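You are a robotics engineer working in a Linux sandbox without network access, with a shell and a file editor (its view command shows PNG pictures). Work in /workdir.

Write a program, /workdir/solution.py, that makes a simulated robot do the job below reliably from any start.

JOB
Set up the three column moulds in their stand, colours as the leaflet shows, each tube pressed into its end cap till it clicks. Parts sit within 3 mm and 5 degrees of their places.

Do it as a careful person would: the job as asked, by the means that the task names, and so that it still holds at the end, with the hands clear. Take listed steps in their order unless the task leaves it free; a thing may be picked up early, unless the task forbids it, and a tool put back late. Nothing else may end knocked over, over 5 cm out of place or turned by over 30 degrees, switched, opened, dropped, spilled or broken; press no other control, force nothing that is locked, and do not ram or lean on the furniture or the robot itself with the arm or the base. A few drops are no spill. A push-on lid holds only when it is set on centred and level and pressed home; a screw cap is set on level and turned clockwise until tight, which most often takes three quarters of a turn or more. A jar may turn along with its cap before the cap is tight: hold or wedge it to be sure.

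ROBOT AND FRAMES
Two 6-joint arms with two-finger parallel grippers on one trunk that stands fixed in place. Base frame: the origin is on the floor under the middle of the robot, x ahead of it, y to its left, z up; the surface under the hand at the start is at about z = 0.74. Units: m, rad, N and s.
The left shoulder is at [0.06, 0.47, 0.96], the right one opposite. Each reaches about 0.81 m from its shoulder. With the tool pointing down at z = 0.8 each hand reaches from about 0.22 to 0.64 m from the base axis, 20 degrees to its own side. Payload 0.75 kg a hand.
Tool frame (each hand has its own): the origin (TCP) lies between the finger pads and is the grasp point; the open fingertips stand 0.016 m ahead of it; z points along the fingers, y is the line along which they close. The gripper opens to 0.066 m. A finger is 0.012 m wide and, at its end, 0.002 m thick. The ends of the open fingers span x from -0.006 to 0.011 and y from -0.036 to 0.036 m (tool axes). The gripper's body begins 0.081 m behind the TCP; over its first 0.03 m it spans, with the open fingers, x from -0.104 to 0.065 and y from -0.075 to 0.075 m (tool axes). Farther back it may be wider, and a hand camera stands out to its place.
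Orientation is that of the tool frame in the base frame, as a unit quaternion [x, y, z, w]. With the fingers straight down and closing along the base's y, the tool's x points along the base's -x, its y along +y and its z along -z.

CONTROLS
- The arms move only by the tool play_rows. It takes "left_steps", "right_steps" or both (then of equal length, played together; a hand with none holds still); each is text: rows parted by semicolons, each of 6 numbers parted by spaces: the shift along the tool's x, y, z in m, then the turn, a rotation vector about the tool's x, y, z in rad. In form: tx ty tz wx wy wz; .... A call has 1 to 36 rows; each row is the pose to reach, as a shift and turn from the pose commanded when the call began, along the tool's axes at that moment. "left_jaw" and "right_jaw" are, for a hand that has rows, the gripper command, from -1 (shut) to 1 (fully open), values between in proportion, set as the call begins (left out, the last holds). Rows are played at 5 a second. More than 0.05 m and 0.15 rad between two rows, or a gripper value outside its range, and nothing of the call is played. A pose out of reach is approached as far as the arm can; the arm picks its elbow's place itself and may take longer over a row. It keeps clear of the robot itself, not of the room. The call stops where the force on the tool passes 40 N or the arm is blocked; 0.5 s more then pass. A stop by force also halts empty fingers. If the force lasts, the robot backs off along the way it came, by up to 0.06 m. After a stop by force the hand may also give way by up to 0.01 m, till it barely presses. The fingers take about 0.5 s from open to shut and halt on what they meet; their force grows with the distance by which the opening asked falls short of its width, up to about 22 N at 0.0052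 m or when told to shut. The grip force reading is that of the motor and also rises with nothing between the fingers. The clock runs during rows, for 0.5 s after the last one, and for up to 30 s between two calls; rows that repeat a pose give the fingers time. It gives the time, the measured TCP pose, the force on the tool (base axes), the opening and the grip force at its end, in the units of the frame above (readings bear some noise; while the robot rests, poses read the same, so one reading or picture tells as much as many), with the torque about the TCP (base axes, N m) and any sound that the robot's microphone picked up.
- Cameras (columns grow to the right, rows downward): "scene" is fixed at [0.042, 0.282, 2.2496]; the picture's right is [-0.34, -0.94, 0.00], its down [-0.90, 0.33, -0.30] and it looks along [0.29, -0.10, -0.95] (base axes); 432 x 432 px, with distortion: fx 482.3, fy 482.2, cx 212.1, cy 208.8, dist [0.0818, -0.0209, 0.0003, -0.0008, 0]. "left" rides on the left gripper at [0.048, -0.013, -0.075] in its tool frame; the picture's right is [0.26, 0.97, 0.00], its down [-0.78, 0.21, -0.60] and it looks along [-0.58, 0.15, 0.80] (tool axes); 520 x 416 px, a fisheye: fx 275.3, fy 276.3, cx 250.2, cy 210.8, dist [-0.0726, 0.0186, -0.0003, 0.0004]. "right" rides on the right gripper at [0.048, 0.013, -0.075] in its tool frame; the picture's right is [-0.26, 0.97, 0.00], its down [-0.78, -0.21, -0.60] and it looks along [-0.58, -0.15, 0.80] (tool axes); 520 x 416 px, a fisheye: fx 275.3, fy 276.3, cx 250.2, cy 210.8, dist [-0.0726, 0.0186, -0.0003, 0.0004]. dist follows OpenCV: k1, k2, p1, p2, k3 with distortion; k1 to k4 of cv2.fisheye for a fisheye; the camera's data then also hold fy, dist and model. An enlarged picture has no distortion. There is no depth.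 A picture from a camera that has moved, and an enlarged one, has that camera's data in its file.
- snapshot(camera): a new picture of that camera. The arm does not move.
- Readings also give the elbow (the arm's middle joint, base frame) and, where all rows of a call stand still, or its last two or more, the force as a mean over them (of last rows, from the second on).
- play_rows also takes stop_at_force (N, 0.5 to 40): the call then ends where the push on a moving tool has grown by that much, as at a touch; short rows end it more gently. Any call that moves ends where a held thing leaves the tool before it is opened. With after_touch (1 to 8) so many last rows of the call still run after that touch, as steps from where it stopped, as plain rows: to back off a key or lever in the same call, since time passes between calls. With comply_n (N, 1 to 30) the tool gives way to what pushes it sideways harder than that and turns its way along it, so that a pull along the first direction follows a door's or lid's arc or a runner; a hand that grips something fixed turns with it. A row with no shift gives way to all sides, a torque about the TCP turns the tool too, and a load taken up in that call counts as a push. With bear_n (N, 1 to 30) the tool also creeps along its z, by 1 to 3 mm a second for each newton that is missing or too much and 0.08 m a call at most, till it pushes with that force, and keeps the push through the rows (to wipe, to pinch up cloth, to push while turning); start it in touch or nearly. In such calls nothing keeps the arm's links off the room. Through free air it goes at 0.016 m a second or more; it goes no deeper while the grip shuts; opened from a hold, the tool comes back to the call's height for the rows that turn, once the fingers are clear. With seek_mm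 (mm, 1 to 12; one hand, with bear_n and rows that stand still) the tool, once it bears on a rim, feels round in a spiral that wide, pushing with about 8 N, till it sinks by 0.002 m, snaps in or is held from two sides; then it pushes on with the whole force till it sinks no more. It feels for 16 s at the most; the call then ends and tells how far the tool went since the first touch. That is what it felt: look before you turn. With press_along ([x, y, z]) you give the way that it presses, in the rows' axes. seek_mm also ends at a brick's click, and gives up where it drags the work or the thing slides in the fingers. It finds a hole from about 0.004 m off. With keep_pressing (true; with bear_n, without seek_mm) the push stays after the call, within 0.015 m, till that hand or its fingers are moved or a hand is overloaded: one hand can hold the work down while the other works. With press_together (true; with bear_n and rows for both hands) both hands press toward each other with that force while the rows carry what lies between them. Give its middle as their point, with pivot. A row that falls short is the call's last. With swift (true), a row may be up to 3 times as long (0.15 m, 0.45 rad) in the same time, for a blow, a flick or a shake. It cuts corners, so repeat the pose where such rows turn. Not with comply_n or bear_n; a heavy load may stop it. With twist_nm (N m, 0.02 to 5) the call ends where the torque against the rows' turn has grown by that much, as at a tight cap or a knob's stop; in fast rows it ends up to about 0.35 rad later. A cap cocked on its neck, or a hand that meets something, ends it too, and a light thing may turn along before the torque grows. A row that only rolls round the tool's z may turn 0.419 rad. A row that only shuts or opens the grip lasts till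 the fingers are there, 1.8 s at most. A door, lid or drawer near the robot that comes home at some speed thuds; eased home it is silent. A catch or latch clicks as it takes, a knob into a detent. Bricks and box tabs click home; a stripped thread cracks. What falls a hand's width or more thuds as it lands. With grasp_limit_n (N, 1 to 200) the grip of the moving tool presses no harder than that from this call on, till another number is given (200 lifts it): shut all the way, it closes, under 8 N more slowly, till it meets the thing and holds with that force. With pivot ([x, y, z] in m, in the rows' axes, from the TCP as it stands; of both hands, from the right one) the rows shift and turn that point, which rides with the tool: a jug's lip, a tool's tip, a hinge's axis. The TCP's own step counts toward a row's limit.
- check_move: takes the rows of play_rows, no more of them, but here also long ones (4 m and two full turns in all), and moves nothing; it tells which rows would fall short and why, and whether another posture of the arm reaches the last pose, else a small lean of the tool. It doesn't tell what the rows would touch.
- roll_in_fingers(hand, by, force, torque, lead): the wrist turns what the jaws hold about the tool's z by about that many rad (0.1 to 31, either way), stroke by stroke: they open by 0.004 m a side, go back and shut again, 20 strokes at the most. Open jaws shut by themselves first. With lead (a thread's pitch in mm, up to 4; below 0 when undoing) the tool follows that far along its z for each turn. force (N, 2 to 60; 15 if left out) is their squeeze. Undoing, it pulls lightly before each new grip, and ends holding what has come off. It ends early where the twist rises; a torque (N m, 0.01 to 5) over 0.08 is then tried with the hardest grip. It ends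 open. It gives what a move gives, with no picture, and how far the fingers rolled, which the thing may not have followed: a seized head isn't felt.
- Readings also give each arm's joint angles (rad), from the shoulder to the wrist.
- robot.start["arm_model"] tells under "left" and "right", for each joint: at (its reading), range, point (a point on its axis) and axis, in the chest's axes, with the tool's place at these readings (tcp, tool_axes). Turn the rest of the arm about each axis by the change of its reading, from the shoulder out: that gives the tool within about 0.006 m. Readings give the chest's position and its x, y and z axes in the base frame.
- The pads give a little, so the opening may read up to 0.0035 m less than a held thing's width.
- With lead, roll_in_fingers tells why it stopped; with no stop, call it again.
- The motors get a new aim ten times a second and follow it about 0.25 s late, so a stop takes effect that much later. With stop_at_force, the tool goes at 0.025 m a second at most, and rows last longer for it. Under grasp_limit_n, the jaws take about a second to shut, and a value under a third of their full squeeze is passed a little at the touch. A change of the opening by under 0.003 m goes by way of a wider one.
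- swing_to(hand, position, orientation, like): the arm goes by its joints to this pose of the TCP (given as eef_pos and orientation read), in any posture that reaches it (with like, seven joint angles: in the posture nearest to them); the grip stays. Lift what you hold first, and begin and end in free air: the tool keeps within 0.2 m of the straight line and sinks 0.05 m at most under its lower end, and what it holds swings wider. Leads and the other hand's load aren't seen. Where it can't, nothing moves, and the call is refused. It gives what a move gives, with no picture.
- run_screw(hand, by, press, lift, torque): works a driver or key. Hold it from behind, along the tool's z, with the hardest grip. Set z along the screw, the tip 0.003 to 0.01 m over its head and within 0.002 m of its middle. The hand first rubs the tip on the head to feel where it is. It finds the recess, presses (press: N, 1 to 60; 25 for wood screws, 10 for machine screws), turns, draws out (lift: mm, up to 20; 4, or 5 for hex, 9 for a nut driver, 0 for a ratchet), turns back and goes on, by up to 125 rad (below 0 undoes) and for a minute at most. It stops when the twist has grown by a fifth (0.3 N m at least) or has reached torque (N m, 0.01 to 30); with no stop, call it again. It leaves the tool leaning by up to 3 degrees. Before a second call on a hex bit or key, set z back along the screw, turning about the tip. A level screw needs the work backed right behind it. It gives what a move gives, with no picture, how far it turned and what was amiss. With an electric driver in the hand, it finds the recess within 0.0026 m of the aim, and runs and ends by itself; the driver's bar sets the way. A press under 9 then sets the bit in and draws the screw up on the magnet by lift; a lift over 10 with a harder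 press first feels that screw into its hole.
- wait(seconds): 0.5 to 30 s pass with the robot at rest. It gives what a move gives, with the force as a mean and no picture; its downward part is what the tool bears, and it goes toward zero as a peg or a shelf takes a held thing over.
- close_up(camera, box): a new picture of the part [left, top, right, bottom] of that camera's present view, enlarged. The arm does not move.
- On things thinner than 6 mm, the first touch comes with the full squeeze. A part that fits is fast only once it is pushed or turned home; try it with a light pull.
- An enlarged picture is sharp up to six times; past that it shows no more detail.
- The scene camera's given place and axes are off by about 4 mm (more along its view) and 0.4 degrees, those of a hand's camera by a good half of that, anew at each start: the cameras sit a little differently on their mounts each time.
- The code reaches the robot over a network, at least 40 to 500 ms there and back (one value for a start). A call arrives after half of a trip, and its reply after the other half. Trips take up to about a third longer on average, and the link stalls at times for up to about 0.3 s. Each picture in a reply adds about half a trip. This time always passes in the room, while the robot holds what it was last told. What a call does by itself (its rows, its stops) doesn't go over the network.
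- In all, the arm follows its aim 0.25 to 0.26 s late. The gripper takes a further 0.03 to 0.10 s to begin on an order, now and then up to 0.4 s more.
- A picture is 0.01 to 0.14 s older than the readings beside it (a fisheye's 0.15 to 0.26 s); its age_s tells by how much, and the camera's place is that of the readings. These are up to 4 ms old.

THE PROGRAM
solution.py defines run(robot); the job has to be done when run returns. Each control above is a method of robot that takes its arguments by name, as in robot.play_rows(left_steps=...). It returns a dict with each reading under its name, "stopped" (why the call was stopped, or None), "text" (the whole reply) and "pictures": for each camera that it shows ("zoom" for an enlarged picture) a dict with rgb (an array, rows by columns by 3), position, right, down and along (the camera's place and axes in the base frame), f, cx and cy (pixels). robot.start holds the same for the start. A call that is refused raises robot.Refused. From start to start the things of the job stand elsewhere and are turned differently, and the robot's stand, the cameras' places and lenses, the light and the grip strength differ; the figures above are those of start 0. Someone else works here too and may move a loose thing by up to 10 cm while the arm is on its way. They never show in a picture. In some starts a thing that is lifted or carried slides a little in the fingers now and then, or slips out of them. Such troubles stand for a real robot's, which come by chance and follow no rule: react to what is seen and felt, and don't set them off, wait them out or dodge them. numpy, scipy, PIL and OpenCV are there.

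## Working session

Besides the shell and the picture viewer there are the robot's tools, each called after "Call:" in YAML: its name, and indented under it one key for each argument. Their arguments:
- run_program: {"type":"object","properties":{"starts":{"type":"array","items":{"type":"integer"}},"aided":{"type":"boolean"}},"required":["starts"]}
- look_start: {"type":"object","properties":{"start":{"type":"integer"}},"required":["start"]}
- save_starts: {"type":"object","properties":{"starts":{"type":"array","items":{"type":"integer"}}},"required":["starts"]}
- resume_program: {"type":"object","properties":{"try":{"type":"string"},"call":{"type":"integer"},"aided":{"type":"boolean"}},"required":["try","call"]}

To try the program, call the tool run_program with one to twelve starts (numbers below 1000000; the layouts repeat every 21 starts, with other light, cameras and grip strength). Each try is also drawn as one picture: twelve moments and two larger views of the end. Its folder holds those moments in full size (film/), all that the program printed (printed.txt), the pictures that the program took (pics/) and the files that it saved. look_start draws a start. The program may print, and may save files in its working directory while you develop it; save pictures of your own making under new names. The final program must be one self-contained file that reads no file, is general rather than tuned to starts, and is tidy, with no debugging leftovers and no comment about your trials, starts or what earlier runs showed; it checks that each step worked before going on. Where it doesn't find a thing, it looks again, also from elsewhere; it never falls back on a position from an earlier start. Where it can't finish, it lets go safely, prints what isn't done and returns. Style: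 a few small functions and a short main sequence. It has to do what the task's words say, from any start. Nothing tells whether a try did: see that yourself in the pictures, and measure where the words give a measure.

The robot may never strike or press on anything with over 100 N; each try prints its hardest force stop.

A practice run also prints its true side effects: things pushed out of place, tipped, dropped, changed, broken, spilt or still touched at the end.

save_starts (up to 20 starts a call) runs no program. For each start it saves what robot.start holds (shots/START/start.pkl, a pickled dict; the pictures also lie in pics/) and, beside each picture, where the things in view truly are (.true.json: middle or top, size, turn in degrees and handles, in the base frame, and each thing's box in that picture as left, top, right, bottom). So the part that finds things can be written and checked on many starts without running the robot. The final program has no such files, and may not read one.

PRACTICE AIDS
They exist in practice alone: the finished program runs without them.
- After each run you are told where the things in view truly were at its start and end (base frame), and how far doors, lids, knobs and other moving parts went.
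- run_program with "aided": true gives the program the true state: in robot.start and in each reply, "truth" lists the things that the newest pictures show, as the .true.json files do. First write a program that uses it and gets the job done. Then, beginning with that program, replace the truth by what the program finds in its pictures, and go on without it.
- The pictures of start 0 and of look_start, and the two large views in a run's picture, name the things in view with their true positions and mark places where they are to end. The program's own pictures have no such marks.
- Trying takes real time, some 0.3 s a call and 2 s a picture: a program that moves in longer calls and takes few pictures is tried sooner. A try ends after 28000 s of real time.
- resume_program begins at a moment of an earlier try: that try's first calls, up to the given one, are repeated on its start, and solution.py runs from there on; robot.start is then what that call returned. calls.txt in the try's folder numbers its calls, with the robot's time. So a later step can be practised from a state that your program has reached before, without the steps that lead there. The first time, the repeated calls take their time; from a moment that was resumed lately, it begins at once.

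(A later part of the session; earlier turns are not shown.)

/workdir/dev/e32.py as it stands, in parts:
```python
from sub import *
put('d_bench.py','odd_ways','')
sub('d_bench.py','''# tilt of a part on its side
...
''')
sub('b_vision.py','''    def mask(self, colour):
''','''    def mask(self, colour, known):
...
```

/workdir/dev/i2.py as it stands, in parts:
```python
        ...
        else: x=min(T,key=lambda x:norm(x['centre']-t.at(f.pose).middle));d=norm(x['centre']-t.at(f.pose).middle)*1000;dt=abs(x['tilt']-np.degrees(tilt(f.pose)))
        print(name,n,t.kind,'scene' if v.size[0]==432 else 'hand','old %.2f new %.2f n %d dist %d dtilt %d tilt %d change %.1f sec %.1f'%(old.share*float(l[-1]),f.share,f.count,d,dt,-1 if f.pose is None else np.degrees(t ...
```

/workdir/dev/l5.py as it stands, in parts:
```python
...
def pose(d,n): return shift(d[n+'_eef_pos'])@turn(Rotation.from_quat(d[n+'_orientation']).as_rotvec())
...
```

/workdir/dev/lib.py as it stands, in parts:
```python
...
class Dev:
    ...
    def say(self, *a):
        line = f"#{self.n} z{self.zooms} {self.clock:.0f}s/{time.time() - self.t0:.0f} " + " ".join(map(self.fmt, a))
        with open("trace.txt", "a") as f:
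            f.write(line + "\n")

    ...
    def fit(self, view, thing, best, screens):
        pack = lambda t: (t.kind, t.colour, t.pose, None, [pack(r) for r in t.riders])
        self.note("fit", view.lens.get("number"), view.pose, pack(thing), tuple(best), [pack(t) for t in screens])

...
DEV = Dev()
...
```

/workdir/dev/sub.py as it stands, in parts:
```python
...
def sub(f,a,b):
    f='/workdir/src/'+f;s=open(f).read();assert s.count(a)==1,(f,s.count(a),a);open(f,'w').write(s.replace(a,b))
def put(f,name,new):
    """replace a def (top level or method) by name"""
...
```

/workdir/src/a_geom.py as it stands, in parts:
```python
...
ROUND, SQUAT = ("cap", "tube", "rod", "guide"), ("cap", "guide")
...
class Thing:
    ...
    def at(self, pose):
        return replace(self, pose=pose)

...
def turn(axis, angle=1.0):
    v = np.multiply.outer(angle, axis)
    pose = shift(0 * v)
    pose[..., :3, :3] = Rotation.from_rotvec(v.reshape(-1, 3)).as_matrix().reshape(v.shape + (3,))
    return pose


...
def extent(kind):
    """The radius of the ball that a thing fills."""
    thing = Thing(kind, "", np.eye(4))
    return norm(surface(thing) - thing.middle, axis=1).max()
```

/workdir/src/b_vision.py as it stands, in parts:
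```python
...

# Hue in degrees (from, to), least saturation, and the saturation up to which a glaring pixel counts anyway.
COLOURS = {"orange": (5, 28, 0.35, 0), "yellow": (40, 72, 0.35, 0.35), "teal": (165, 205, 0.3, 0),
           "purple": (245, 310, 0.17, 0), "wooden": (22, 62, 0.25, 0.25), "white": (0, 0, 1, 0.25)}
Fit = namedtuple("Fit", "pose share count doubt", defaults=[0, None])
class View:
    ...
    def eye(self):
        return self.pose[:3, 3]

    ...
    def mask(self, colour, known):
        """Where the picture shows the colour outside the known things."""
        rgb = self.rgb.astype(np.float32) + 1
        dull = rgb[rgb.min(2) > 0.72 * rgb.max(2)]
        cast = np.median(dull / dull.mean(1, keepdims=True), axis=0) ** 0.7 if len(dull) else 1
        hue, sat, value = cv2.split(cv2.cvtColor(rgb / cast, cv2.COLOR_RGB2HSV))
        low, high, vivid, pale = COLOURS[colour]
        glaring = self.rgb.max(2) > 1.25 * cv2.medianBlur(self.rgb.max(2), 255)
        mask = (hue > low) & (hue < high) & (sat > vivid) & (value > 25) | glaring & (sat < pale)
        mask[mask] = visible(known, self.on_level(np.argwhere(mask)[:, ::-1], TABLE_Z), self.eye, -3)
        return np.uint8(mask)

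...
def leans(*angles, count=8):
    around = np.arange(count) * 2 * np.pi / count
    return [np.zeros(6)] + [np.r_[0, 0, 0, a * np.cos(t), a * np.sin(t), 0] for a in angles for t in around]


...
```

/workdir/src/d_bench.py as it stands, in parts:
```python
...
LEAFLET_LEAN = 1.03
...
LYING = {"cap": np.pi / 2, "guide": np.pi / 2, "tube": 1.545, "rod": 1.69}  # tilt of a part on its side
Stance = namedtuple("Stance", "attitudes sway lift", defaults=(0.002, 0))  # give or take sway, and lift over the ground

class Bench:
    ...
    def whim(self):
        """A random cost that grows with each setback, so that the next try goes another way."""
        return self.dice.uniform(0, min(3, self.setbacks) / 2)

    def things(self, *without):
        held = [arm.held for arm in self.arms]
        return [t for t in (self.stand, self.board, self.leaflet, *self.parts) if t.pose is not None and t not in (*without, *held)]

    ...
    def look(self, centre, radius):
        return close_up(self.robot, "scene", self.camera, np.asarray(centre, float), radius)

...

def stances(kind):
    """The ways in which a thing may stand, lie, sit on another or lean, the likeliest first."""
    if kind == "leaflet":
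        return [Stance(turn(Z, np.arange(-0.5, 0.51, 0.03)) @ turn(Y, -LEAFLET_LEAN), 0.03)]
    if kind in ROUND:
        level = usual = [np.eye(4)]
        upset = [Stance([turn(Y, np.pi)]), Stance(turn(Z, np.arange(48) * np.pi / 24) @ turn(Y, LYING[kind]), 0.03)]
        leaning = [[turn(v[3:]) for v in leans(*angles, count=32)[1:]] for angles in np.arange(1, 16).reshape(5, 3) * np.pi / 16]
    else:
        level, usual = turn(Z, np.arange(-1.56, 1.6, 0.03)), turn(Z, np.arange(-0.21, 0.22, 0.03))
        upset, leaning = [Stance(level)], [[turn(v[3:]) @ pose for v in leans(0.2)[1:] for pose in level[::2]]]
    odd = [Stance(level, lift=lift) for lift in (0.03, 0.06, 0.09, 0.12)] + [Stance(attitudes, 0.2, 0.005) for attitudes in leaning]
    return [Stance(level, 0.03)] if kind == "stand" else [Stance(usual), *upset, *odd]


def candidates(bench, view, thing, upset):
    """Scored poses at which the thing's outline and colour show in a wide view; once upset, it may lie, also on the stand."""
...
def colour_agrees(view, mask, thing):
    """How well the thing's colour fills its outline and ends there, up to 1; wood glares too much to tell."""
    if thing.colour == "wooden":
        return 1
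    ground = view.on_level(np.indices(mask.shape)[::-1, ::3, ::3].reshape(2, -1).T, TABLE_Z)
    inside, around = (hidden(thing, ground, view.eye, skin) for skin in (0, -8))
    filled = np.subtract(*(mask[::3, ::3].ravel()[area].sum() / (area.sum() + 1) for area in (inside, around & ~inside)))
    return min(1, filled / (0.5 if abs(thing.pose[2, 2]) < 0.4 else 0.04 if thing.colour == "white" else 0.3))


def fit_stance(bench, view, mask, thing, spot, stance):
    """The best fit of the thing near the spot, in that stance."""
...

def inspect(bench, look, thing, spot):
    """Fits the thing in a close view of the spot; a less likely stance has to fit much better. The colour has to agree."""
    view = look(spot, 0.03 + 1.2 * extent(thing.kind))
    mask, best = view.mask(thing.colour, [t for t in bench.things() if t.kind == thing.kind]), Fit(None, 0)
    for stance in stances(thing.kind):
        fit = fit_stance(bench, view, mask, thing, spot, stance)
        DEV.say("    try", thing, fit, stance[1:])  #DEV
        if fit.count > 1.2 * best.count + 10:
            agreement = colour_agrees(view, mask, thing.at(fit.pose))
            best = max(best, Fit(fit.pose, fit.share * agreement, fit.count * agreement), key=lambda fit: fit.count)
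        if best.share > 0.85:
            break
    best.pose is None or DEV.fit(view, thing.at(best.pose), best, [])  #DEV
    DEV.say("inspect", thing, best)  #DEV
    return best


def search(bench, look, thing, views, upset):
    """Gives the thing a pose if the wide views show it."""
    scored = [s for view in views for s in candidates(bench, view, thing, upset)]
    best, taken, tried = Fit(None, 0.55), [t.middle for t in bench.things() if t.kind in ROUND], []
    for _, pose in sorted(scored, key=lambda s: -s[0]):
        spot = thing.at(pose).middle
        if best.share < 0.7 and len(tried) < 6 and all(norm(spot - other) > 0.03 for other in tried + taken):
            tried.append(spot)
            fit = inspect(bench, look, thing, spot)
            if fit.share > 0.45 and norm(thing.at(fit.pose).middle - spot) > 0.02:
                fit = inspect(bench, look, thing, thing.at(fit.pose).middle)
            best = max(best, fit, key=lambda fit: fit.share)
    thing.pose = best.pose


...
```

```bash
cd /workdir/dev && cat > i3.py <<'E'
import numpy as np,glob
R=[l.split() for f in glob.glob('/tmp/i2?.txt') for l in open(f) if ' old ' in l];G={}
for l in R:
    old,new,n,d,dt,tl,ch,sec=map(float,l[5::2]);true=(0<=d<22 and dt<10) or (old>.7 and ch<3)
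    G.setdefault((l[2],true,tl>30),[]).append((old,new,n,ch,sec))
    if (not true and (new>.45 or old>.52)) or (true and (new<.7 or ch>1.5)): print(*l)
np.set_printoptions(precision=2,suppress=True)
for k,a in sorted(G.items()): print(k,len(a),*np.percentile(a,(0,50,100),axis=0).T)
E
python3 i3.py; grep -v " old " /tmp/i2?.txt | head
```

```text
019_start100 7 stand scene old 0.09 new 0.92 n 464 dist 37 dtilt 0 tilt 0 change 3.7 sec 2.4
019_start100 14 leaflet scene old 0.40 new 1.00 n 286 dist -1 dtilt -1 tilt 58 change 0.0 sec 1.0
019_start102 7 stand scene old 0.37 new 0.86 n 420 dist 34 dtilt 0 tilt 0 change 0.8 sec 2.5
019_start102 9 leaflet scene old 0.46 new 1.00 n 286 dist -1 dtilt -1 tilt 58 change 0.0 sec 1.0
019_start102 17 guide scene old 0.77 new 0.64 n 84 dist 11 dtilt 11 tilt 32 change 16.0 sec 6.2
019_start102 19 guide scene old 0.74 new 0.65 n 84 dist 7 dtilt 13 tilt 0 change 4.6 sec 6.2
019_start103 7 stand scene old 0.45 new 0.93 n 478 dist 35 dtilt 0 tilt 0 change 3.2 sec 2.5
019_start103 9 leaflet scene old 0.48 new 1.00 n 279 dist -1 dtilt -1 tilt 59 change 0.0 sec 1.0
019_start87 7 stand scene old 0.46 new 0.94 n 489 dist 36 dtilt 0 tilt 0 change 7.6 sec 2.5
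019_start87 9 leaflet scene old 0.47 new 1.00 n 286 dist -1 dtilt -1 tilt 59 change 0.0 sec 1.0
019_start87 15 cap scene old 0.79 new 0.93 n 157 dist 10 dtilt 0 tilt 14 change 3.5 sec 1.7
019_start87 16 tube scene old 0.07 new 0.85 n 125 dist 9 dtilt 0 tilt 88 change 37.0 sec 6.4
019_start87 17 tube scene old 0.06 new 0.87 n 130 dist 9 dtilt 0 tilt 88 change 70.4 sec 1.0
019_start87 24 guide scene old 0.68 new 0.80 n 123 dist 11 dtilt 0 tilt 11 change 2.3 sec 5.6
019_start87 28 tube scene old 0.58 new 0.88 n 133 dist 9 dtilt 0 tilt 88 change 110.0 sec 1.0
019_start87 146 tube scene old 0.18 new 0.82 n 133 dist 9 dtilt 0 tilt 179 change 110.0 sec 6.9
019_start87 150 tube scene old 0.01 new 0.89 n 152 dist 9 dtilt 0 tilt 179 change 121.4 sec 0.2
019_start88 7 stand scene old 0.55 new 0.94 n 538 dist 36 dtilt 0 tilt 0 change 6.0 sec 2.6
019_start88 9 leaflet scene old 0.55 new 0.99 n 281 dist -1 dtilt -1 tilt 59 change 0.0 sec 1.0
019_start88 15 cap scene old 0.88 new 0.92 n 141 dist 9 dtilt 0 tilt 17 change 2.0 sec 1.8
019_start92 7 stand scene old 0.40 new 0.92 n 464 dist 36 dtilt 0 tilt 0 change 3.7 sec 2.8
019_start92 9 leaflet scene old 0.50 new 1.00 n 286 dist -1 dtilt -1 tilt 59 change 0.0 sec 1.0
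019_start95 7 stand scene old 0.46 new 0.92 n 464 dist 35 dtilt 0 tilt 0 change 1.8 sec 2.7
019_start95 10 leaflet scene old 0.47 new 1.00 n 286 dist 27 dtilt 58 tilt 58 change 0.0 sec 1.1
019_start98 7 stand scene old 0.67 new 0.95 n 530 dist 34 dtilt 0 tilt 0 change 4.2 sec 2.7
019_start98 9 leaflet scene old 0.62 new 1.00 n 276 dist 28 dtilt 60 tilt 60 change 0.0 sec 1.1
019_start98 25 rod scene old 0.00 new 0.53 n 44 dist 967 dtilt 96 tilt 96 change 101.4 sec 6.9
020_start105 7 stand scene old 0.79 new 0.93 n 468 dist 35 dtilt 0 tilt 0 change 7.0 sec 2.6
020_start105 18 guide scene old 0.89 new 0.71 n 99 dist 9 dtilt 10 tilt 0 change 4.9 sec 6.0
020_start106 7 stand scene old 0.80 new 0.91 n 453 dist 36 dtilt 0 tilt 0 change 5.6 sec 2.7
020_start106 14 tube scene old 0.51 new 0.98 n 221 dist 10 dtilt 0 tilt 0 change 2.6 sec 0.2
020_start106 20 cap scene old 0.90 new 0.83 n 131 dist 10 dtilt 0 tilt 10 change 2.1 sec 5.0
018_start64 7 stand scene old 0.43 new 0.91 n 461 dist 35 dtilt 0 tilt 0 change 2.3 sec 2.3
018_start64 9 leaflet scene old 0.50 new 1.00 n 286 dist -1 dtilt -1 tilt 58 change 0.0 sec 0.9
018_start64 15 cap scene old 0.85 new 0.86 n 140 dist 6 dtilt 0 tilt 10 change 2.9 sec 1.6
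018_start64 17 tube scene old 0.09 new 0.80 n 147 dist 6 dtilt 0 tilt 88 change 58.1 sec 6.6
018_start64 19 tube scene old 0.03 new 0.72 n 109 dist 6 dtilt 0 tilt 88 change 28.0 sec 6.7
018_start64 22 guide scene old 0.72 new 0.83 n 95 dist 5 dtilt 0 tilt 15 change 8.1 sec 6.0
018_start64 31 rod scene old 0.56 new 0.64 n 99 dist 7 dtilt 0 tilt 96 change 0.2 sec 6.1
018_start64 168 tube hand old 0.01 new 0.76 n 132 dist 7 dtilt 0 tilt 88 change 72.3 sec 6.2
018_start64 218 rod scene old 0.02 new 0.78 n 110 dist 5 dtilt 0 tilt 97 change 25.4 sec 6.3
018_start64 219 rod scene old 0.00 new 0.70 n 58 dist 23 dtilt 0 tilt 96 change 114.0 sec 6.4
018_start64 221 rod scene old 0.00 new 0.75 n 113 dist 5 dtilt 0 tilt 96 change 98.0 sec 6.8
018_start65 7 stand scene old 0.46 new 0.92 n 464 dist 34 dtilt 0 tilt 0 change 4.5 sec 2.5
018_start65 9 leaflet scene old 0.46 new 1.00 n 286 dist -1 dtilt -1 tilt 58 change 0.0 sec 1.0
018_start65 15 cap scene old 0.92 new 0.91 n 160 dist 3 dtilt 0 tilt 11 change 3.7 sec 1.9
018_start65 16 tube scene old 0.05 new 0.74 n 145 dist 2 dtilt 1 tilt 87 change 51.3 sec 6.8
018_start68 7 stand scene old 0.49 new 0.92 n 483 dist -1 dtilt -1 tilt 0 change 1.2 sec 2.6
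018_start68 9 leaflet scene old 0.43 new 1.00 n 282 dist -1 dtilt -1 tilt 59 change 0.0 sec 1.1
018_start68 110 tube scene old 0.12 new 0.85 n 184 dist 5 dtilt 0 tilt 88 change 52.7 sec 7.1
018_start70 7 stand scene old 0.39 new 0.90 n 449 dist 36 dtilt 0 tilt 0 change 2.4 sec 2.8
018_start70 9 leaflet scene old 0.47 new 1.00 n 286 dist -1 dtilt -1 tilt 58 change 0.0 sec 1.0
018_start70 15 cap scene old 0.90 new 0.93 n 162 dist 9 dtilt 0 tilt 14 change 1.9 sec 2.0
018_start73 7 stand scene old 0.41 new 0.91 n 456 dist 35 dtilt 0 tilt 0 change 0.6 sec 2.5
018_start73 9 leaflet scene old 0.47 new 1.00 n 286 dist -1 dtilt -1 tilt 58 change 0.0 sec 1.0
018_start73 15 cap scene old 0.84 new 0.85 n 141 dist 5 dtilt 0 tilt 20 change 2.6 sec 5.1
018_start73 18 guide scene old 0.77 new 0.86 n 144 dist 4 dtilt 0 tilt 20 change 1.6 sec 2.3
018_start73 19 guide scene old 0.68 new 0.78 n 85 dist 6 dtilt 6 tilt 16 change 3.5 sec 6.7
018_start76 7 stand scene old 0.44 new 0.93 n 473 dist 34 dtilt 0 tilt 0 change 1.0 sec 2.5
018_start76 9 leaflet scene old 0.52 new 1.00 n 286 dist -1 dtilt -1 tilt 58 change 0.0 sec 1.0
018_start76 15 cap scene old 0.90 new 0.85 n 137 dist 5 dtilt 0 tilt 10 change 3.1 sec 4.5
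018_start76 17 guide scene old 0.77 new 0.58 n 66 dist 29 dtilt 11 tilt 0 change 28.8 sec 6.3
018_start78 7 stand scene old 0.58 new 0.94 n 530 dist 38 dtilt 0 tilt 0 change 9.7 sec 2.1
018_start78 9 leaflet scene old 0.53 new 1.00 n 286 dist -1 dtilt -1 tilt 58 change 0.0 sec 0.9
018_start78 10 yoke scene old 0.27 new 0.56 n 149 dist 15 dtilt 0 tilt 0 change 0.0 sec 13.5
018_start78 14 cap scene old 0.17 new 0.55 n 30 dist 17 dtilt 177 tilt 177 change 29.0 sec 4.5
018_start78 30 tube scene old 0.06 new 0.78 n 158 dist 12 dtilt 0 tilt 88 change 44.6 sec 6.5
018_start78 37 rod scene old 0.14 new 0.36 n 10 dist 17 dtilt 0 tilt 0 change 0.2 sec 5.9
('cap', False, False) 3 [0.   0.01 0.02] [0. 0. 0.] [0. 0. 0.] [-1. -1. -1.] [4.2 4.3 4.5]
('cap', False, True) 5 [0.   0.14 0.17] [0.02 0.32 0.55] [ 0. 12. 30.] [ 0.2 29.  54. ] [4.3 4.5 4.5]
('cap', True, False) 49 [0.73 0.85 0.96] [0.75 0.89 0.99] [110. 146. 173.] [0.  0.  3.7] [0.1 0.1 5.4]
('guide', False, False) 3 [0.74 0.77 0.89] [0.58 0.65 0.71] [66. 84. 99.] [ 4.6  4.9 28.8] [6.  6.2 6.3]
('guide', False, True) 1 [0.77 0.77 0.77] [0.64 0.64 0.64] [84. 84. 84.] [16. 16. 16.] [6.2 6.2 6.2]
('guide', True, False) 50 [0.47 0.75 0.83] [0.75 0.85 0.89] [ 85.  134.5 154. ] [0.  0.  8.1] [0.1 5.7 6.9]
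('leaflet', False, False) 1 [0.08 0.08 0.08] [0. 0. 0.] [0. 0. 0.] [-1. -1. -1.] [1. 1. 1.]
('leaflet', False, True) 15 [0.4  0.47 0.62] [0.99 1.   1.  ] [276. 286. 286.] [0. 0. 0.] [0.9 1.  1.1]
('leaflet', True, True) 2 [1. 1. 1.] [1. 1. 1.] [219.  252.5 286. ] [0. 0. 0.] [1.   1.05 1.1 ]
('rod', False, False) 14 [0.   0.   0.06] [0. 0. 0.] [0. 0. 0.] [-1. -1. -1.] [6.  6.3 7.1]
('rod', False, True) 4 [0. 0. 0.] [0.08 0.36 0.7 ] [ 4.  26.5 58. ] [ 69.4 107.7 116.2] [3.8 6.5 6.9]
('rod', True, False) 45 [0.14 0.67 0.84] [0.36 0.82 0.89] [ 10. 145. 172.] [0.  0.1 0.2] [0.1 6.5 7.3]
('rod', True, True) 5 [0.   0.56 0.73] [0.64 0.76 0.86] [ 99. 113. 143.] [ 0.2  0.3 98. ] [1.  6.1 6.8]
('stand', False, False) 21 [0.   0.44 0.8 ] [0.   0.92 0.95] [  0. 464. 538.] [-1.   2.4  9.7] [2.1 2.5 2.8]
('tube', False, False) 49 [-0.09  0.    0.24] [0.   0.   0.02] [0. 0. 0.] [-1.  -1.  11.3] [1.7 6.6 7.5]
('tube', False, True) 3 [0.   0.01 0.18] [0.02 0.27 0.29] [1. 6. 8.] [ 57.5 116.4 120.8] [4.6 5.  6.9]
('tube', True, False) 47 [0.1  0.21 0.98] [0.84 0.97 0.99] [182. 222. 260.] [0.  0.  2.6] [0.1 0.2 7.6]
('tube', True, True) 16 [0.01 0.1  0.62] [0.72 0.81 0.89] [109. 146. 184.] [  0.    47.95 121.4 ] [0.2  6.55 7.6 ]
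('yoke', False, False) 2 [0.01 0.08 0.15] [0. 0. 0.] [0. 0. 0.] [-1. -1. -1.] [12.7 13.  13.3]
('yoke', True, False) 17 [0.27 0.83 0.89] [0.56 0.9  0.93] [149. 364. 379.] [0. 0. 0.] [ 0.8  0.9 13.5]
```

```bash
cd /workdir/dev && export OMP_NUM_THREADS=1 && sed -i 's/,spot,upset);k=.*/,spot);k=([x for x in DEV.log if x[2]=="fit"] or [e])[0]/' i1.py && cat > i1.sh <<'E'
python3 i1.py "$@" | sed 's/    try [a-z]* [a-z]* fit.([-0-9.]* [-0-9.]* / /; s/\] (0.*/|/' | tr -d '\n' | sed 's/inspect/\ninspect/g; s/[0-9]s /s\n/g'; echo
E
bash i1.sh 019_start102:17 019_start102:19 020_start105:18 018_start76:17 018_start78:10 018_start78:14 018_start78:37 019_start98:25
```

```text
 749.0 t0.0) s0.37 n9| 770.0 t180.0) s0.19 n-53| 776.7 t90.1) s0.17 n-36| 779.2 t0.0) s0.43 n26| 780.3 t0.0) s0.43 n25| 775.3 t0.0) s0.40 n18| 831.6 t0.0) s0.18 n-42| 745.1 t17.6) s0.58 n48| 754.5 t32.6) s0.64 n84| 770.2 t70.6) s0.27 n-18| 770.7 t143.7) s0.31 n-10| 768.6 t164.0) s0.43 n28|
inspect purple guide fit[(318.1 -266.7 754.5 t32.6) s0.64 n84]=> 019_start102:17 [ 319.7 -261.3  763.4] true(323 -252 757 t21) 6.s
741.0 t0.1) s0.65 n85| 770.0 t179.9) s0.32 n-3| 773.2 t87.0) s0.09 n-25| 738.4 t0.1) s0.64 n83| 738.4 t0.1) s0.65 n85| 739.0 t0.1) s0.65 n86| 726.4 t0.1) s0.58 n65| 741.5 t11.4) s0.89 n108| 745.3 t30.1) s0.42 n23| 775.4 t97.0) s0.17 n-40| 777.1 t139.2) s0.25 n-29| 766.6 t168.6) s0.66 n86|
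inspect yellow guide fit[(311.3 -115.0 741.0 t0.1) s0.65 n85]=> 019_start102:19 [ 311.3 -115.   751.5] true(312 -109 755 t14) 6.s
740.0 t0.1) s0.71 n100| 761.0 t180.0) s0.33 n-1| 768.7 t93.4) s0.24 n-10| 738.3 t0.1) s0.67 n89| 738.5 t0.1) s0.68 n93| 738.4 t0.1) s0.68 n93| 749.6 t0.1) s0.38 n12| 740.7 t10.3) s0.90 n110| 750.6 t40.4) s0.39 n14| 774.3 t101.7) s0.25 n-19| 775.0 t140.3) s0.32 n-3| 767.1 t169.3) s0.67 n87|
inspect teal guide fit[(303.1 23.0 740.0 t0.1) s0.71 n100]=> 020_start105:18 [303.1  23.  750.5] true(310 29 754 t11) 6.s
740.0 t0.1) s0.50 n46| 761.0 t180.0) s0.25 n-31| 767.7 t90.5) s0.19 n-34| 770.6 t0.1) s0.58 n66| 772.2 t0.1) s0.56 n61| 765.7 t0.1) s0.54 n57| 772.6 t0.1) s0.56 n61| 739.3 t18.5) s0.72 n75| 750.2 t33.5) s0.63 n83| 762.3 t76.0) s0.25 n-22| 776.8 t143.8) s0.38 n17| 763.1 t162.0) s0.56 n60|
inspect purple guide fit[(301.4 -95.7 770.6 t0.1) s0.58 n66]=> 018_start76:17 [301.3 -95.7 781.1] true(310 -104 754 t12) 6.s
759.1 t0.1) s0.56 n150| 759.1 t0.1) s0.56 n150| 756.8 t0.0) s0.57 n151| 757.1 t0.0) s0.56 n148| 757.5 t0.0) s0.56 n150| 757.8 t0.0) s0.56 n150| 762.5 t0.4) s0.56 n147|
inspect wooden yoke fit[(285.3 80.0 759.1 t0.1) s0.56 n150]=> 018_start78:10 [285.3  80.  765.1] true(297 70 765 t0) 13.s
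749.0 t0.0) s0.26 n-19| 773.0 t179.9) s0.42 n13| 777.4 t87.6) s0.17 n-24| 742.3 t0.0) s0.24 n-25| 728.6 t0.1) s0.34 n1| 797.3 t0.1) s0.31 n-6| 798.3 t0.0) s0.18 n-42| 757.6 t5.5) s0.33 n-2| 777.9 t67.2) s0.41 n22| 778.3 t67.2) s0.41 n22| 790.8 t118.7) s0.47 n13| 778.8 t177.5) s0.55 n30|
inspect orange cap fit[(284.5 382.0 778.8 t177.5) s0.55 n30]=> 018_start78:14 [285.  381.8 766.8] true(297 371 761 t0) 4.s
740.0 t0.1) s0.36 n10| 890.0 t180.0) s0.34 n3| 776.1 t99.2) s0.37 n11| 728.4 t0.0) s0.38 n14| 728.3 t0.0) s0.38 n15| 730.1 t0.0) s0.38 n15| 735.8 t0.0) s0.38 n14| 747.7 t11.6) s0.29 n-13| 763.8 t64.4) s0.31 n-4| 779.7 t99.3) s0.37 n12| 843.2 t131.0) s0.33 n-0| 862.7 t141.5) s0.33 n-0|
inspect yellow rod fit[(184.9 -165.2 740.0 t0.1) s0.36 n10]=> 018_start78:37 [ 184.9 -165.1  815. ] true(198 -176 815 t0) 6.s
740.0 t0.0) s0.08 n-75| 890.0 t180.0) s0.03 n-42| 761.1 t96.3) s0.53 n45| 768.6 t0.1) s0.06 n-78| 799.9 t0.0) s0.09 n-65| 829.5 t0.0) s0.10 n-62| 857.4 t0.0) s0.08 n-67| 752.7 t24.0) s0.16 n-30| 765.2 t67.8) s0.28 n-16| 766.0 t75.5) s0.30 n-11| 797.0 t110.1) s0.40 n24| 885.8 t157.7) s0.06 n-35|
inspect yellow rod fit[(508.2 755.3 761.1 t96.3) s0.53 n45]=> 019_start98:25 [435.9 773.4 752.8] true(623 -173 824 t0) 6.4s
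```

View /tmp/m.png

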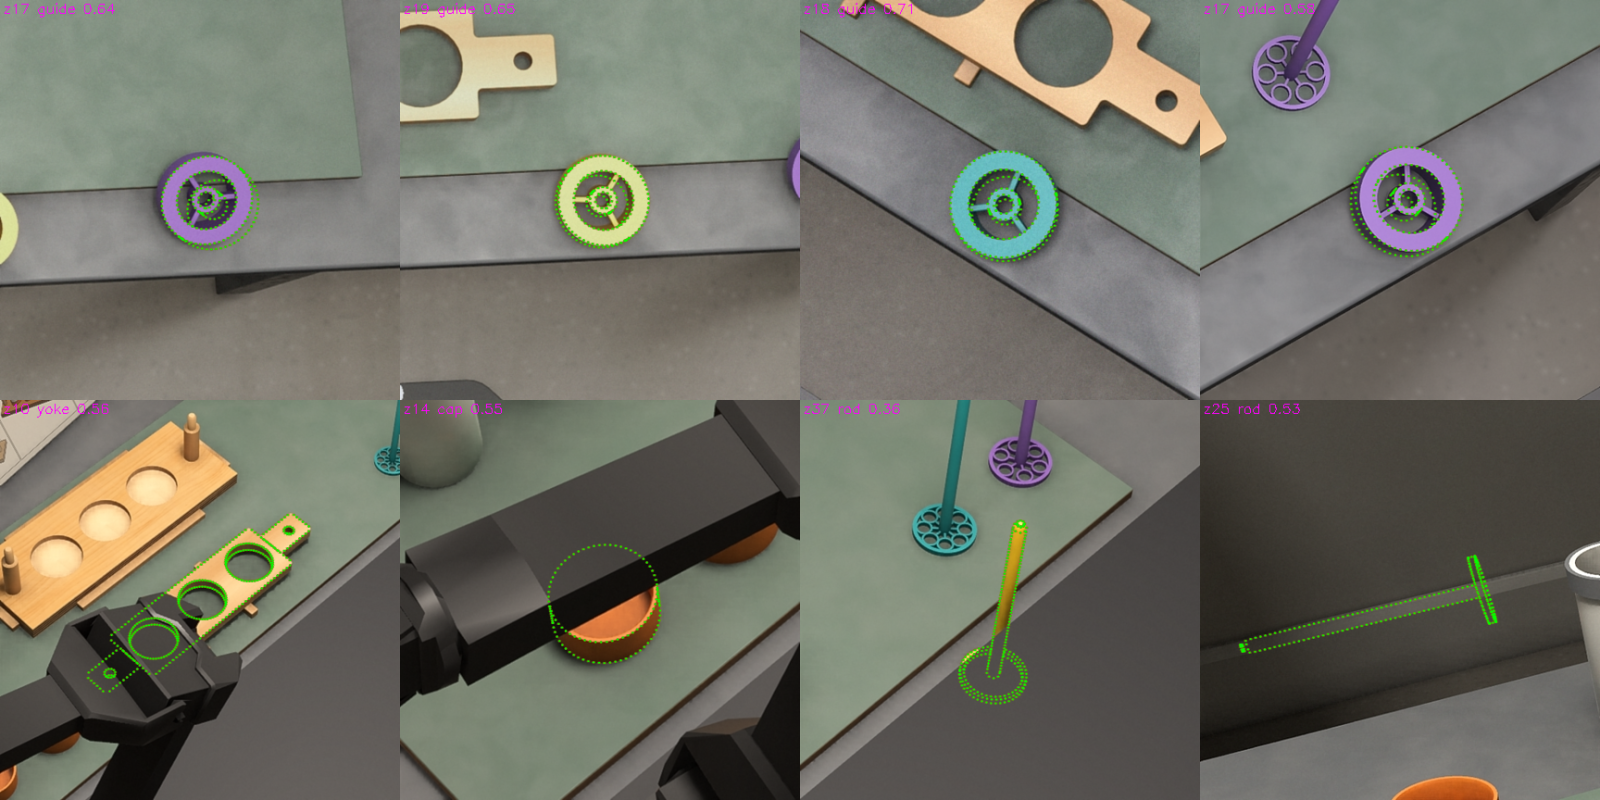

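```bash
cd /workdir/dev && export OMP_NUM_THREADS=1 && pkill -f i2.py; cat > e33.py <<'E'
from sub import *
sub('d_bench.py','''Stance = namedtuple("Stance", "attitudes sway lift", defaults=(0.002, 0))  # give or take sway, and lift over the ground''','''Stance = namedtuple("Stance", "trust attitudes sway lift", defaults=(0.002, 0))  # give or take sway, about lift over the ground''')
put('d_bench.py','stances','''
def stances(kind):
    """The ways in which a thing may stand, lie, sit on another or lean, the likeliest first."""
    if kind == "leaflet":
        return [Stance(1, turn(Z, np.arange(-0.5, 0.51, 0.03)) @ turn(Y, -LEAFLET_LEAN), 0.03)]
    if kind in ROUND:
        level = usual = [np.eye(4)]
        upset = [Stance(1, [turn(v[3:]) for v in leans(0.27)[1:]], 0.2), Stance(0.9, [turn(Y, np.pi)]),
                 Stance(1, turn(Z, np.arange(48) * np.pi / 24) @ turn(Y, LYING[kind]), 0.03)]
        askew = [[turn(v[3:]) for v in leans(*angles, count=32)[1:]] for angles in np.arange(1, 16).reshape(5, 3) * np.pi / 16]
    else:
        level, usual = turn(Z, np.arange(-1.56, 1.6, 0.03)), turn(Z, np.arange(-0.21, 0.22, 0.03))
        upset, askew = [Stance(1, level, 0.03)], [[turn(v[3:]) @ pose for v in leans(0.2)[1:] for pose in level[::2]]]
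    odd = [Stance(0.85, level, lift=lift) for lift in (0.03, 0.06, 0.09, 0.12)] + [Stance(0.85, some, 0.2, 0.005) for some in askew]
    return [Stance(1, usual, 0.03), *upset] if kind == "stand" else [Stance(1, usual), *upset, *odd]
''')
put('d_bench.py','inspect','''
def inspect(bench, look, thing, spot):
    """Fits the thing in a close view of the spot; a less likely stance has to fit much better, and the colour has to agree."""
    view = look(spot, 0.03 + 1.2 * extent(thing.kind))
    mask, best = view.mask(thing.colour, [t for t in bench.things() if t.kind == thing.kind]), Fit(None, 0)
    for stance in stances(thing.kind):
        fit = fit_stance(bench, view, mask, thing, spot, stance)
        DEV.say("    try", thing, fit, stance[2:])  #DEV
        fit = fit._replace(share=fit.share * stance.trust * colour_agrees(view, mask, thing.at(fit.pose)))
        best = fit if fit.share * fit.count > 1.2 * best.share * best.count + 3 else best
        if best.share > 0.8:
            break
    best.pose is None or DEV.fit(view, thing.at(best.pose), best, [])  #DEV
    DEV.say("inspect", thing, best)  #DEV
    return best
''')
sub('d_bench.py','return min(1, filled / (0.5 if abs(thing.pose[2, 2]) < 0.4 else 0.04 if thing.colour == "white" else 0.3))','return np.clip(filled / (0.5 if abs(thing.pose[2, 2]) < 0.4 else 0.04 if thing.colour == "white" else 0.3), 0, 1)')
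sub('d_bench.py','ends there, up to 1;','ends there, from 0 to 1;')
sub('d_bench.py','Fit(None, 0.55)','Fit(None, 0.55 + 0.09 * bench.whim())')
sub('b_vision.py','''# Hue in degrees (from, to), least saturation, and the saturation up to which a glaring pixel counts anyway.
COLOURS = {"orange": (5, 28, 0.35, 0), "yellow": (40, 72, 0.35, 0.35), "teal": (165, 205, 0.3, 0),
           "purple": (245, 310, 0.17, 0), "wooden": (22, 62, 0.25, 0.25), "white": (0, 0, 1, 0.25)}''','''# Hue in degrees (from, to), least saturation and brightness, and the saturation up to which a glaring pixel counts anyway.
COLOURS = {"orange": (5, 28, 0.35, 25, 0), "yellow": (40, 72, 0.35, 85, 0.35), "teal": (165, 205, 0.3, 25, 0),
           "purple": (245, 310, 0.17, 25, 0), "wooden": (22, 62, 0.25, 25, 0.25), "white": (0, 0, 1, 85, 0.25)}''')
sub('b_vision.py','low, high, vivid, pale =','low, high, vivid, bright, pale =')
sub('b_vision.py','mask = (hue > low) & (hue < high) & (sat > vivid) & (value > 25) | glaring & (sat < pale)','mask = (value > bright) & ((hue > low) & (hue < high) & (sat > vivid) | glaring & (sat < pale))')
E
python3 e33.py; cd ..; python3 build.py dev; cd dev; sed -i 's/old.share\*float(l\[-1\])/old.share/' i2.py; sed -i "s/    if (not true and (new>.45 or old>.52))/    if l[2] in('stand','leaflet') and new>.8: continue\n    if (not true and (new>.45 or old>.7))/; s/ch>1.5/(ch>1.5 and old>.7)/" i3.py
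(python3 i2.py $(cd ../runs; ls -d 018*; ls -d 021*) > /tmp/i2a.txt 2>&1 &) ; python3 i2.py $(cd ../runs; ls -d 019* 020*) > /tmp/i2b.txt 2>&1; while pgrep -f i2.py >/dev/null; do sleep 5; done; python3 i3.py
```

```text
1410 lines
Still running in the background as job /tmp/bash_jobs.1000/3ed8489b069a (pid 6556).
```

```bash
cd /workdir/dev; sleep 420; wc -l /tmp/i2?.txt; for f in /tmp/i2?.txt; do tail -n1 $f; done; python3 i3.py
```

```text
  466 /tmp/i2a.txt
  333 /tmp/i2b.txt
  799 total
021_start142 20 rod scene old 0.84 new 0.82 n 106 dist 7 dtilt 0 tilt 0 change 0.0 sec 0.1
020_start125 22 rod scene old 0.85 new 0.86 n 130 dist 9 dtilt 0 tilt 0 change 0.1 sec 0.2
019_start102 19 guide scene old 0.83 new 0.88 n 145 dist 5 dtilt 0 tilt 13 change 3.9 sec 0.7
019_start87 15 cap scene old 0.82 new 0.79 n 157 dist 10 dtilt 0 tilt 14 change 3.5 sec 5.3
019_start87 19 tube scene old -1.27 new 0.50 n 8 dist 336 dtilt 71 tilt 17 change 16.5 sec 5.7
019_start87 135 tube scene old -0.11 new 0.49 n 9 dist 325 dtilt 76 tilt 12 change 93.7 sec 5.5
020_start106 29 rod scene old 0.67 new 0.68 n 106 dist 12 dtilt 0 tilt 96 change 0.2 sec 7.5
020_start108 15 cap scene old 0.73 new 0.80 n 158 dist 9 dtilt 0 tilt 14 change 4.7 sec 5.6
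020_start125 19 guide scene old 0.84 new 0.85 n 111 dist 8 dtilt 1 tilt 13 change 1.8 sec 0.8
018_start64 31 rod scene old 0.63 new 0.64 n 99 dist 7 dtilt 0 tilt 96 change 0.2 sec 7.2
018_start64 219 rod scene old 0.01 new 0.70 n 58 dist 23 dtilt 0 tilt 96 change 114.0 sec 8.0
018_start73 19 guide scene old 0.76 new 0.84 n 134 dist 4 dtilt 0 tilt 10 change 4.5 sec 0.7
018_start78 10 yoke scene old 0.55 new 0.56 n 149 dist 15 dtilt 0 tilt 0 change 0.0 sec 13.3
018_start78 14 cap scene old 0.41 new 0.46 n 30 dist 17 dtilt 177 tilt 177 change 29.0 sec 4.8
018_start78 37 rod scene old 0.34 new 0.36 n 10 dist 17 dtilt 0 tilt 0 change 0.2 sec 7.6
018_start78 154 rod scene old 0.26 new 0.36 n 8 dist 16 dtilt 0 tilt 0 change 0.3 sec 7.6
021_start126 19 guide scene old 0.82 new 0.84 n 135 dist 6 dtilt 0 tilt 11 change 3.6 sec 0.7
021_start126 70 cap scene old 0.21 new 0.57 n 22 dist 539 dtilt 90 tilt 90 change 30.1 sec 5.1
021_start126 85 cap scene old 0.75 new 0.00 n 0 dist -1 dtilt -1 tilt -1 change -1.0 sec 5.4
021_start126 124 cap hand old 0.74 new 0.38 n 16 dist 41 dtilt 141 tilt 141 change 38.6 sec 5.4
021_start126 125 cap hand old 0.72 new 0.00 n 0 dist -1 dtilt -1 tilt -1 change -1.0 sec 5.2
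021_start126 126 cap hand old 0.88 new 0.00 n 0 dist -1 dtilt -1 tilt -1 change -1.0 sec 4.7
021_start126 252 cap scene old 0.78 new 0.32 n 19 dist 197 dtilt 88 tilt 88 change 30.5 sec 5.3
021_start126 274 cap hand old 0.95 new 0.00 n 0 dist -1 dtilt -1 tilt -1 change -1.0 sec 4.8
021_start126 279 cap hand old 0.72 new 0.00 n 0 dist -1 dtilt -1 tilt -1 change -1.0 sec 5.5
021_start126 280 cap hand old 0.71 new 0.00 n 0 dist -1 dtilt -1 tilt -1 change -1.0 sec 5.6
021_start126 281 cap hand old 0.71 new 0.00 n 0 dist -1 dtilt -1 tilt -1 change -1.0 sec 5.7
021_start126 282 cap hand old 0.72 new 0.00 n 0 dist -1 dtilt -1 tilt -1 change -1.0 sec 5.1
021_start130 15 cap scene old 0.81 new 0.72 n 136 dist 7 dtilt 2 tilt 20 change 5.4 sec 4.7
021_start131 130 tube scene old 0.12 new 0.67 n 98 dist 6 dtilt 4 tilt 106 change 121.1 sec 7.3
021_start131 132 tube scene old 0.03 new 0.54 n 24 dist 552 dtilt 44 tilt 66 change 74.7 sec 6.3
021_start131 142 tube scene old 0.36 new 0.67 n 15 dist 589 dtilt 60 tilt 50 change 31.6 sec 4.4
021_start131 175 tube scene old 0.01 new 0.59 n 25 dist 547 dtilt 68 tilt 42 change 98.8 sec 5.4
021_start133 15 cap scene old 0.88 new 0.89 n 151 dist 7 dtilt 0 tilt 15 change 2.4 sec 0.5
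021_start134 82 cap scene old 0.39 new 0.74 n 19 dist 558 dtilt 68 tilt 68 change 43.5 sec 4.2
021_start134 97 cap scene old 0.78 new 0.39 n 19 dist 80 dtilt 89 tilt 89 change 26.9 sec 5.1
021_start134 98 cap scene old 0.78 new 0.00 n 0 dist -1 dtilt -1 tilt -1 change -1.0 sec 5.1
021_start134 130 cap scene old 0.31 new 0.38 n 97 dist 7 dtilt 4 tilt 4 change 54.2 sec 5.4
021_start134 201 cap hand old 0.72 new 0.13 n 26 dist 86 dtilt 47 tilt 47 change 57.6 sec 5.4
021_start134 202 cap hand old 0.72 new 0.34 n 12 dist 537 dtilt 89 tilt 89 change 70.6 sec 5.4
021_start134 203 cap hand old 0.57 new 0.52 n 51 dist 10 dtilt 0 tilt 0 change 1.7 sec 5.3
021_start134 205 cap hand old 0.72 new 0.00 n 0 dist -1 dtilt -1 tilt -1 change -1.0 sec 5.4
021_start134 218 cap hand old 0.72 new 0.00 n 0 dist -1 dtilt -1 tilt -1 change -1.0 sec 5.2
021_start136 18 guide scene old 0.82 new 0.72 n 106 dist 13 dtilt 11 tilt 8 change 6.5 sec 6.6
021_start136 113 cap hand old 0.72 new 0.00 n 0 dist -1 dtilt -1 tilt -1 change -1.0 sec 5.1
021_start136 122 cap hand old 0.20 new 0.61 n 103 dist 4 dtilt 0 tilt 34 change 10.1 sec 5.1
021_start136 125 cap hand old 0.74 new 0.00 n 0 dist -1 dtilt -1 tilt -1 change -1.0 sec 5.0
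021_start136 127 cap hand old 0.73 new 0.63 n 108 dist 4 dtilt 0 tilt 34 change 35.7 sec 5.2
021_start136 128 cap hand old 0.77 new 0.00 n 0 dist -1 dtilt -1 tilt -1 change -1.0 sec 5.3
021_start136 130 cap hand old 0.23 new 0.53 n 82 dist 6 dtilt 0 tilt 33 change 14.5 sec 5.2
021_start137 186 rod hand old 0.19 new 0.76 n 37 dist 33 dtilt 18 tilt 18 change 6.4 sec 6.1
021_start137 188 rod hand old 0.42 new 0.73 n 36 dist 30 dtilt 15 tilt 15 change 237.7 sec 5.9
021_start137 189 rod hand old 0.23 new 0.66 n 23 dist 12 dtilt 19 tilt 19 change 266.9 sec 6.0
021_start137 191 rod hand old 0.65 new 0.75 n 37 dist 30 dtilt 15 tilt 15 change 40.4 sec 5.8
021_start137 193 rod hand old 0.56 new 0.77 n 32 dist 37 dtilt 18 tilt 19 change 46.8 sec 6.3
021_start142 18 guide scene old 0.79 new 0.90 n 153 dist 7 dtilt 0 tilt 16 change 4.3 sec 0.6
('cap', False, False) 54 [-0.42  0.12  0.7 ] [0.   0.   0.37] [ 0.  0. 37.] [-1.  -1.  24.3] [2.3  5.25 5.7 ]
('cap', False, True) 25 [-0.35  0.21  0.78] [0.12 0.31 0.74] [ 9. 16. 41.] [ 0.2 38.6 70.6] [4.2 5.2 5.5]
('cap', True, False) 125 [0.31 0.88 0.99] [0.   0.88 0.99] [  0. 144. 173.] [-1.   0.  64.8] [0.1 0.1 5.8]
('cap', True, True) 5 [0.2  0.31 0.81] [0.53 0.63 0.83] [ 82. 108. 135.] [ 0.1 10.1 35.7] [0.5 5.1 5.2]
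('guide', False, False) 1 [0.82 0.82 0.82] [0.72 0.72 0.72] [106. 106. 106.] [6.5 6.5 6.5] [6.6 6.6 6.6]
('guide', True, False) 108 [0.72 0.82 0.9 ] [0.74 0.84 0.9 ] [ 98. 135. 154.] [0.  0.  4.5] [0.1 0.2 7.9]
('leaflet', False, False) 4 [-0.99  0.31  0.4 ] [0. 0. 0.] [0. 0. 0.] [-1. -1. -1.] [0.7  0.85 1.  ]
('leaflet', False, True) 1 [0.62 0.62 0.62] [1. 1. 1.] [226. 226. 226.] [110.9 110.9 110.9] [1. 1. 1.]
('leaflet', True, True) 34 [0.97 1.   1.  ] [0.99 1.   1.  ] [219. 286. 286.] [0.  0.  0.3] [0.9 1.  1.2]
('rod', False, False) 34 [-0.2   0.04  0.65] [0.   0.   0.77] [ 0.  0. 37.] [ -1.   -1.  266.9] [2.6 7.6 8.4]
('rod', False, True) 5 [-0.01  0.02  0.09] [0.29 0.41 0.7 ] [16. 22. 58.] [ 57.4 114.  172.4] [7.4 8.  8.8]
('rod', True, False) 97 [0.26 0.82 0.89] [0.36 0.83 0.89] [  8. 149. 172.] [0.  0.1 0.3] [0.1 0.2 8.2]
('rod', True, True) 7 [0.01 0.67 0.8 ] [0.64 0.76 0.86] [ 99. 113. 159.] [ 0.2  0.3 98. ] [1.6 7.4 8.5]
('stand', False, False) 18 [-0.1   0.82  0.93] [0.   0.92 0.95] [  0. 464. 538.] [-1.    4.35  9.8 ] [1.2  1.35 3.8 ]
('stand', True, False) 20 [0.84 0.89 0.92] [0.86 0.92 0.94] [420.  463.5 497. ] [0.6 1.7 2.8] [1.1 1.3 1.4]
('tube', False, False) 94 [-1.27  0.07  0.66] [0.  0.  0.5] [ 0.  0. 29.] [-1.  -1.  93.7] [2.1 7.7 9.1]
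('tube', False, True) 4 [0.01 0.2  0.46] [0.35 0.56 0.67] [13.  19.5 25. ] [31.6  55.45 98.8 ] [4.4  5.85 7.4 ]
('tube', True, False) 99 [0.51 0.96 0.99] [0.84 0.96 0.99] [181. 222. 260.] [0.  0.  2.6] [0.1 0.2 0.2]
('tube', True, True) 28 [-0.13  0.18  0.85] [0.67 0.83 0.9 ] [ 98. 132. 184.] [  0.    45.45 121.4 ] [1.6 1.8 8.6]
('yoke', False, False) 2 [-0.05  0.2   0.45] [0.   0.18 0.36] [ 0.  6. 12.] [ -1.    71.65 144.3 ] [12.7  13.05 13.4 ]
('yoke', True, False) 34 [0.55 0.9  0.92] [0.56 0.9  0.93] [149. 366. 379.] [0. 0. 0.] [ 0.7  0.9 13.3]
```

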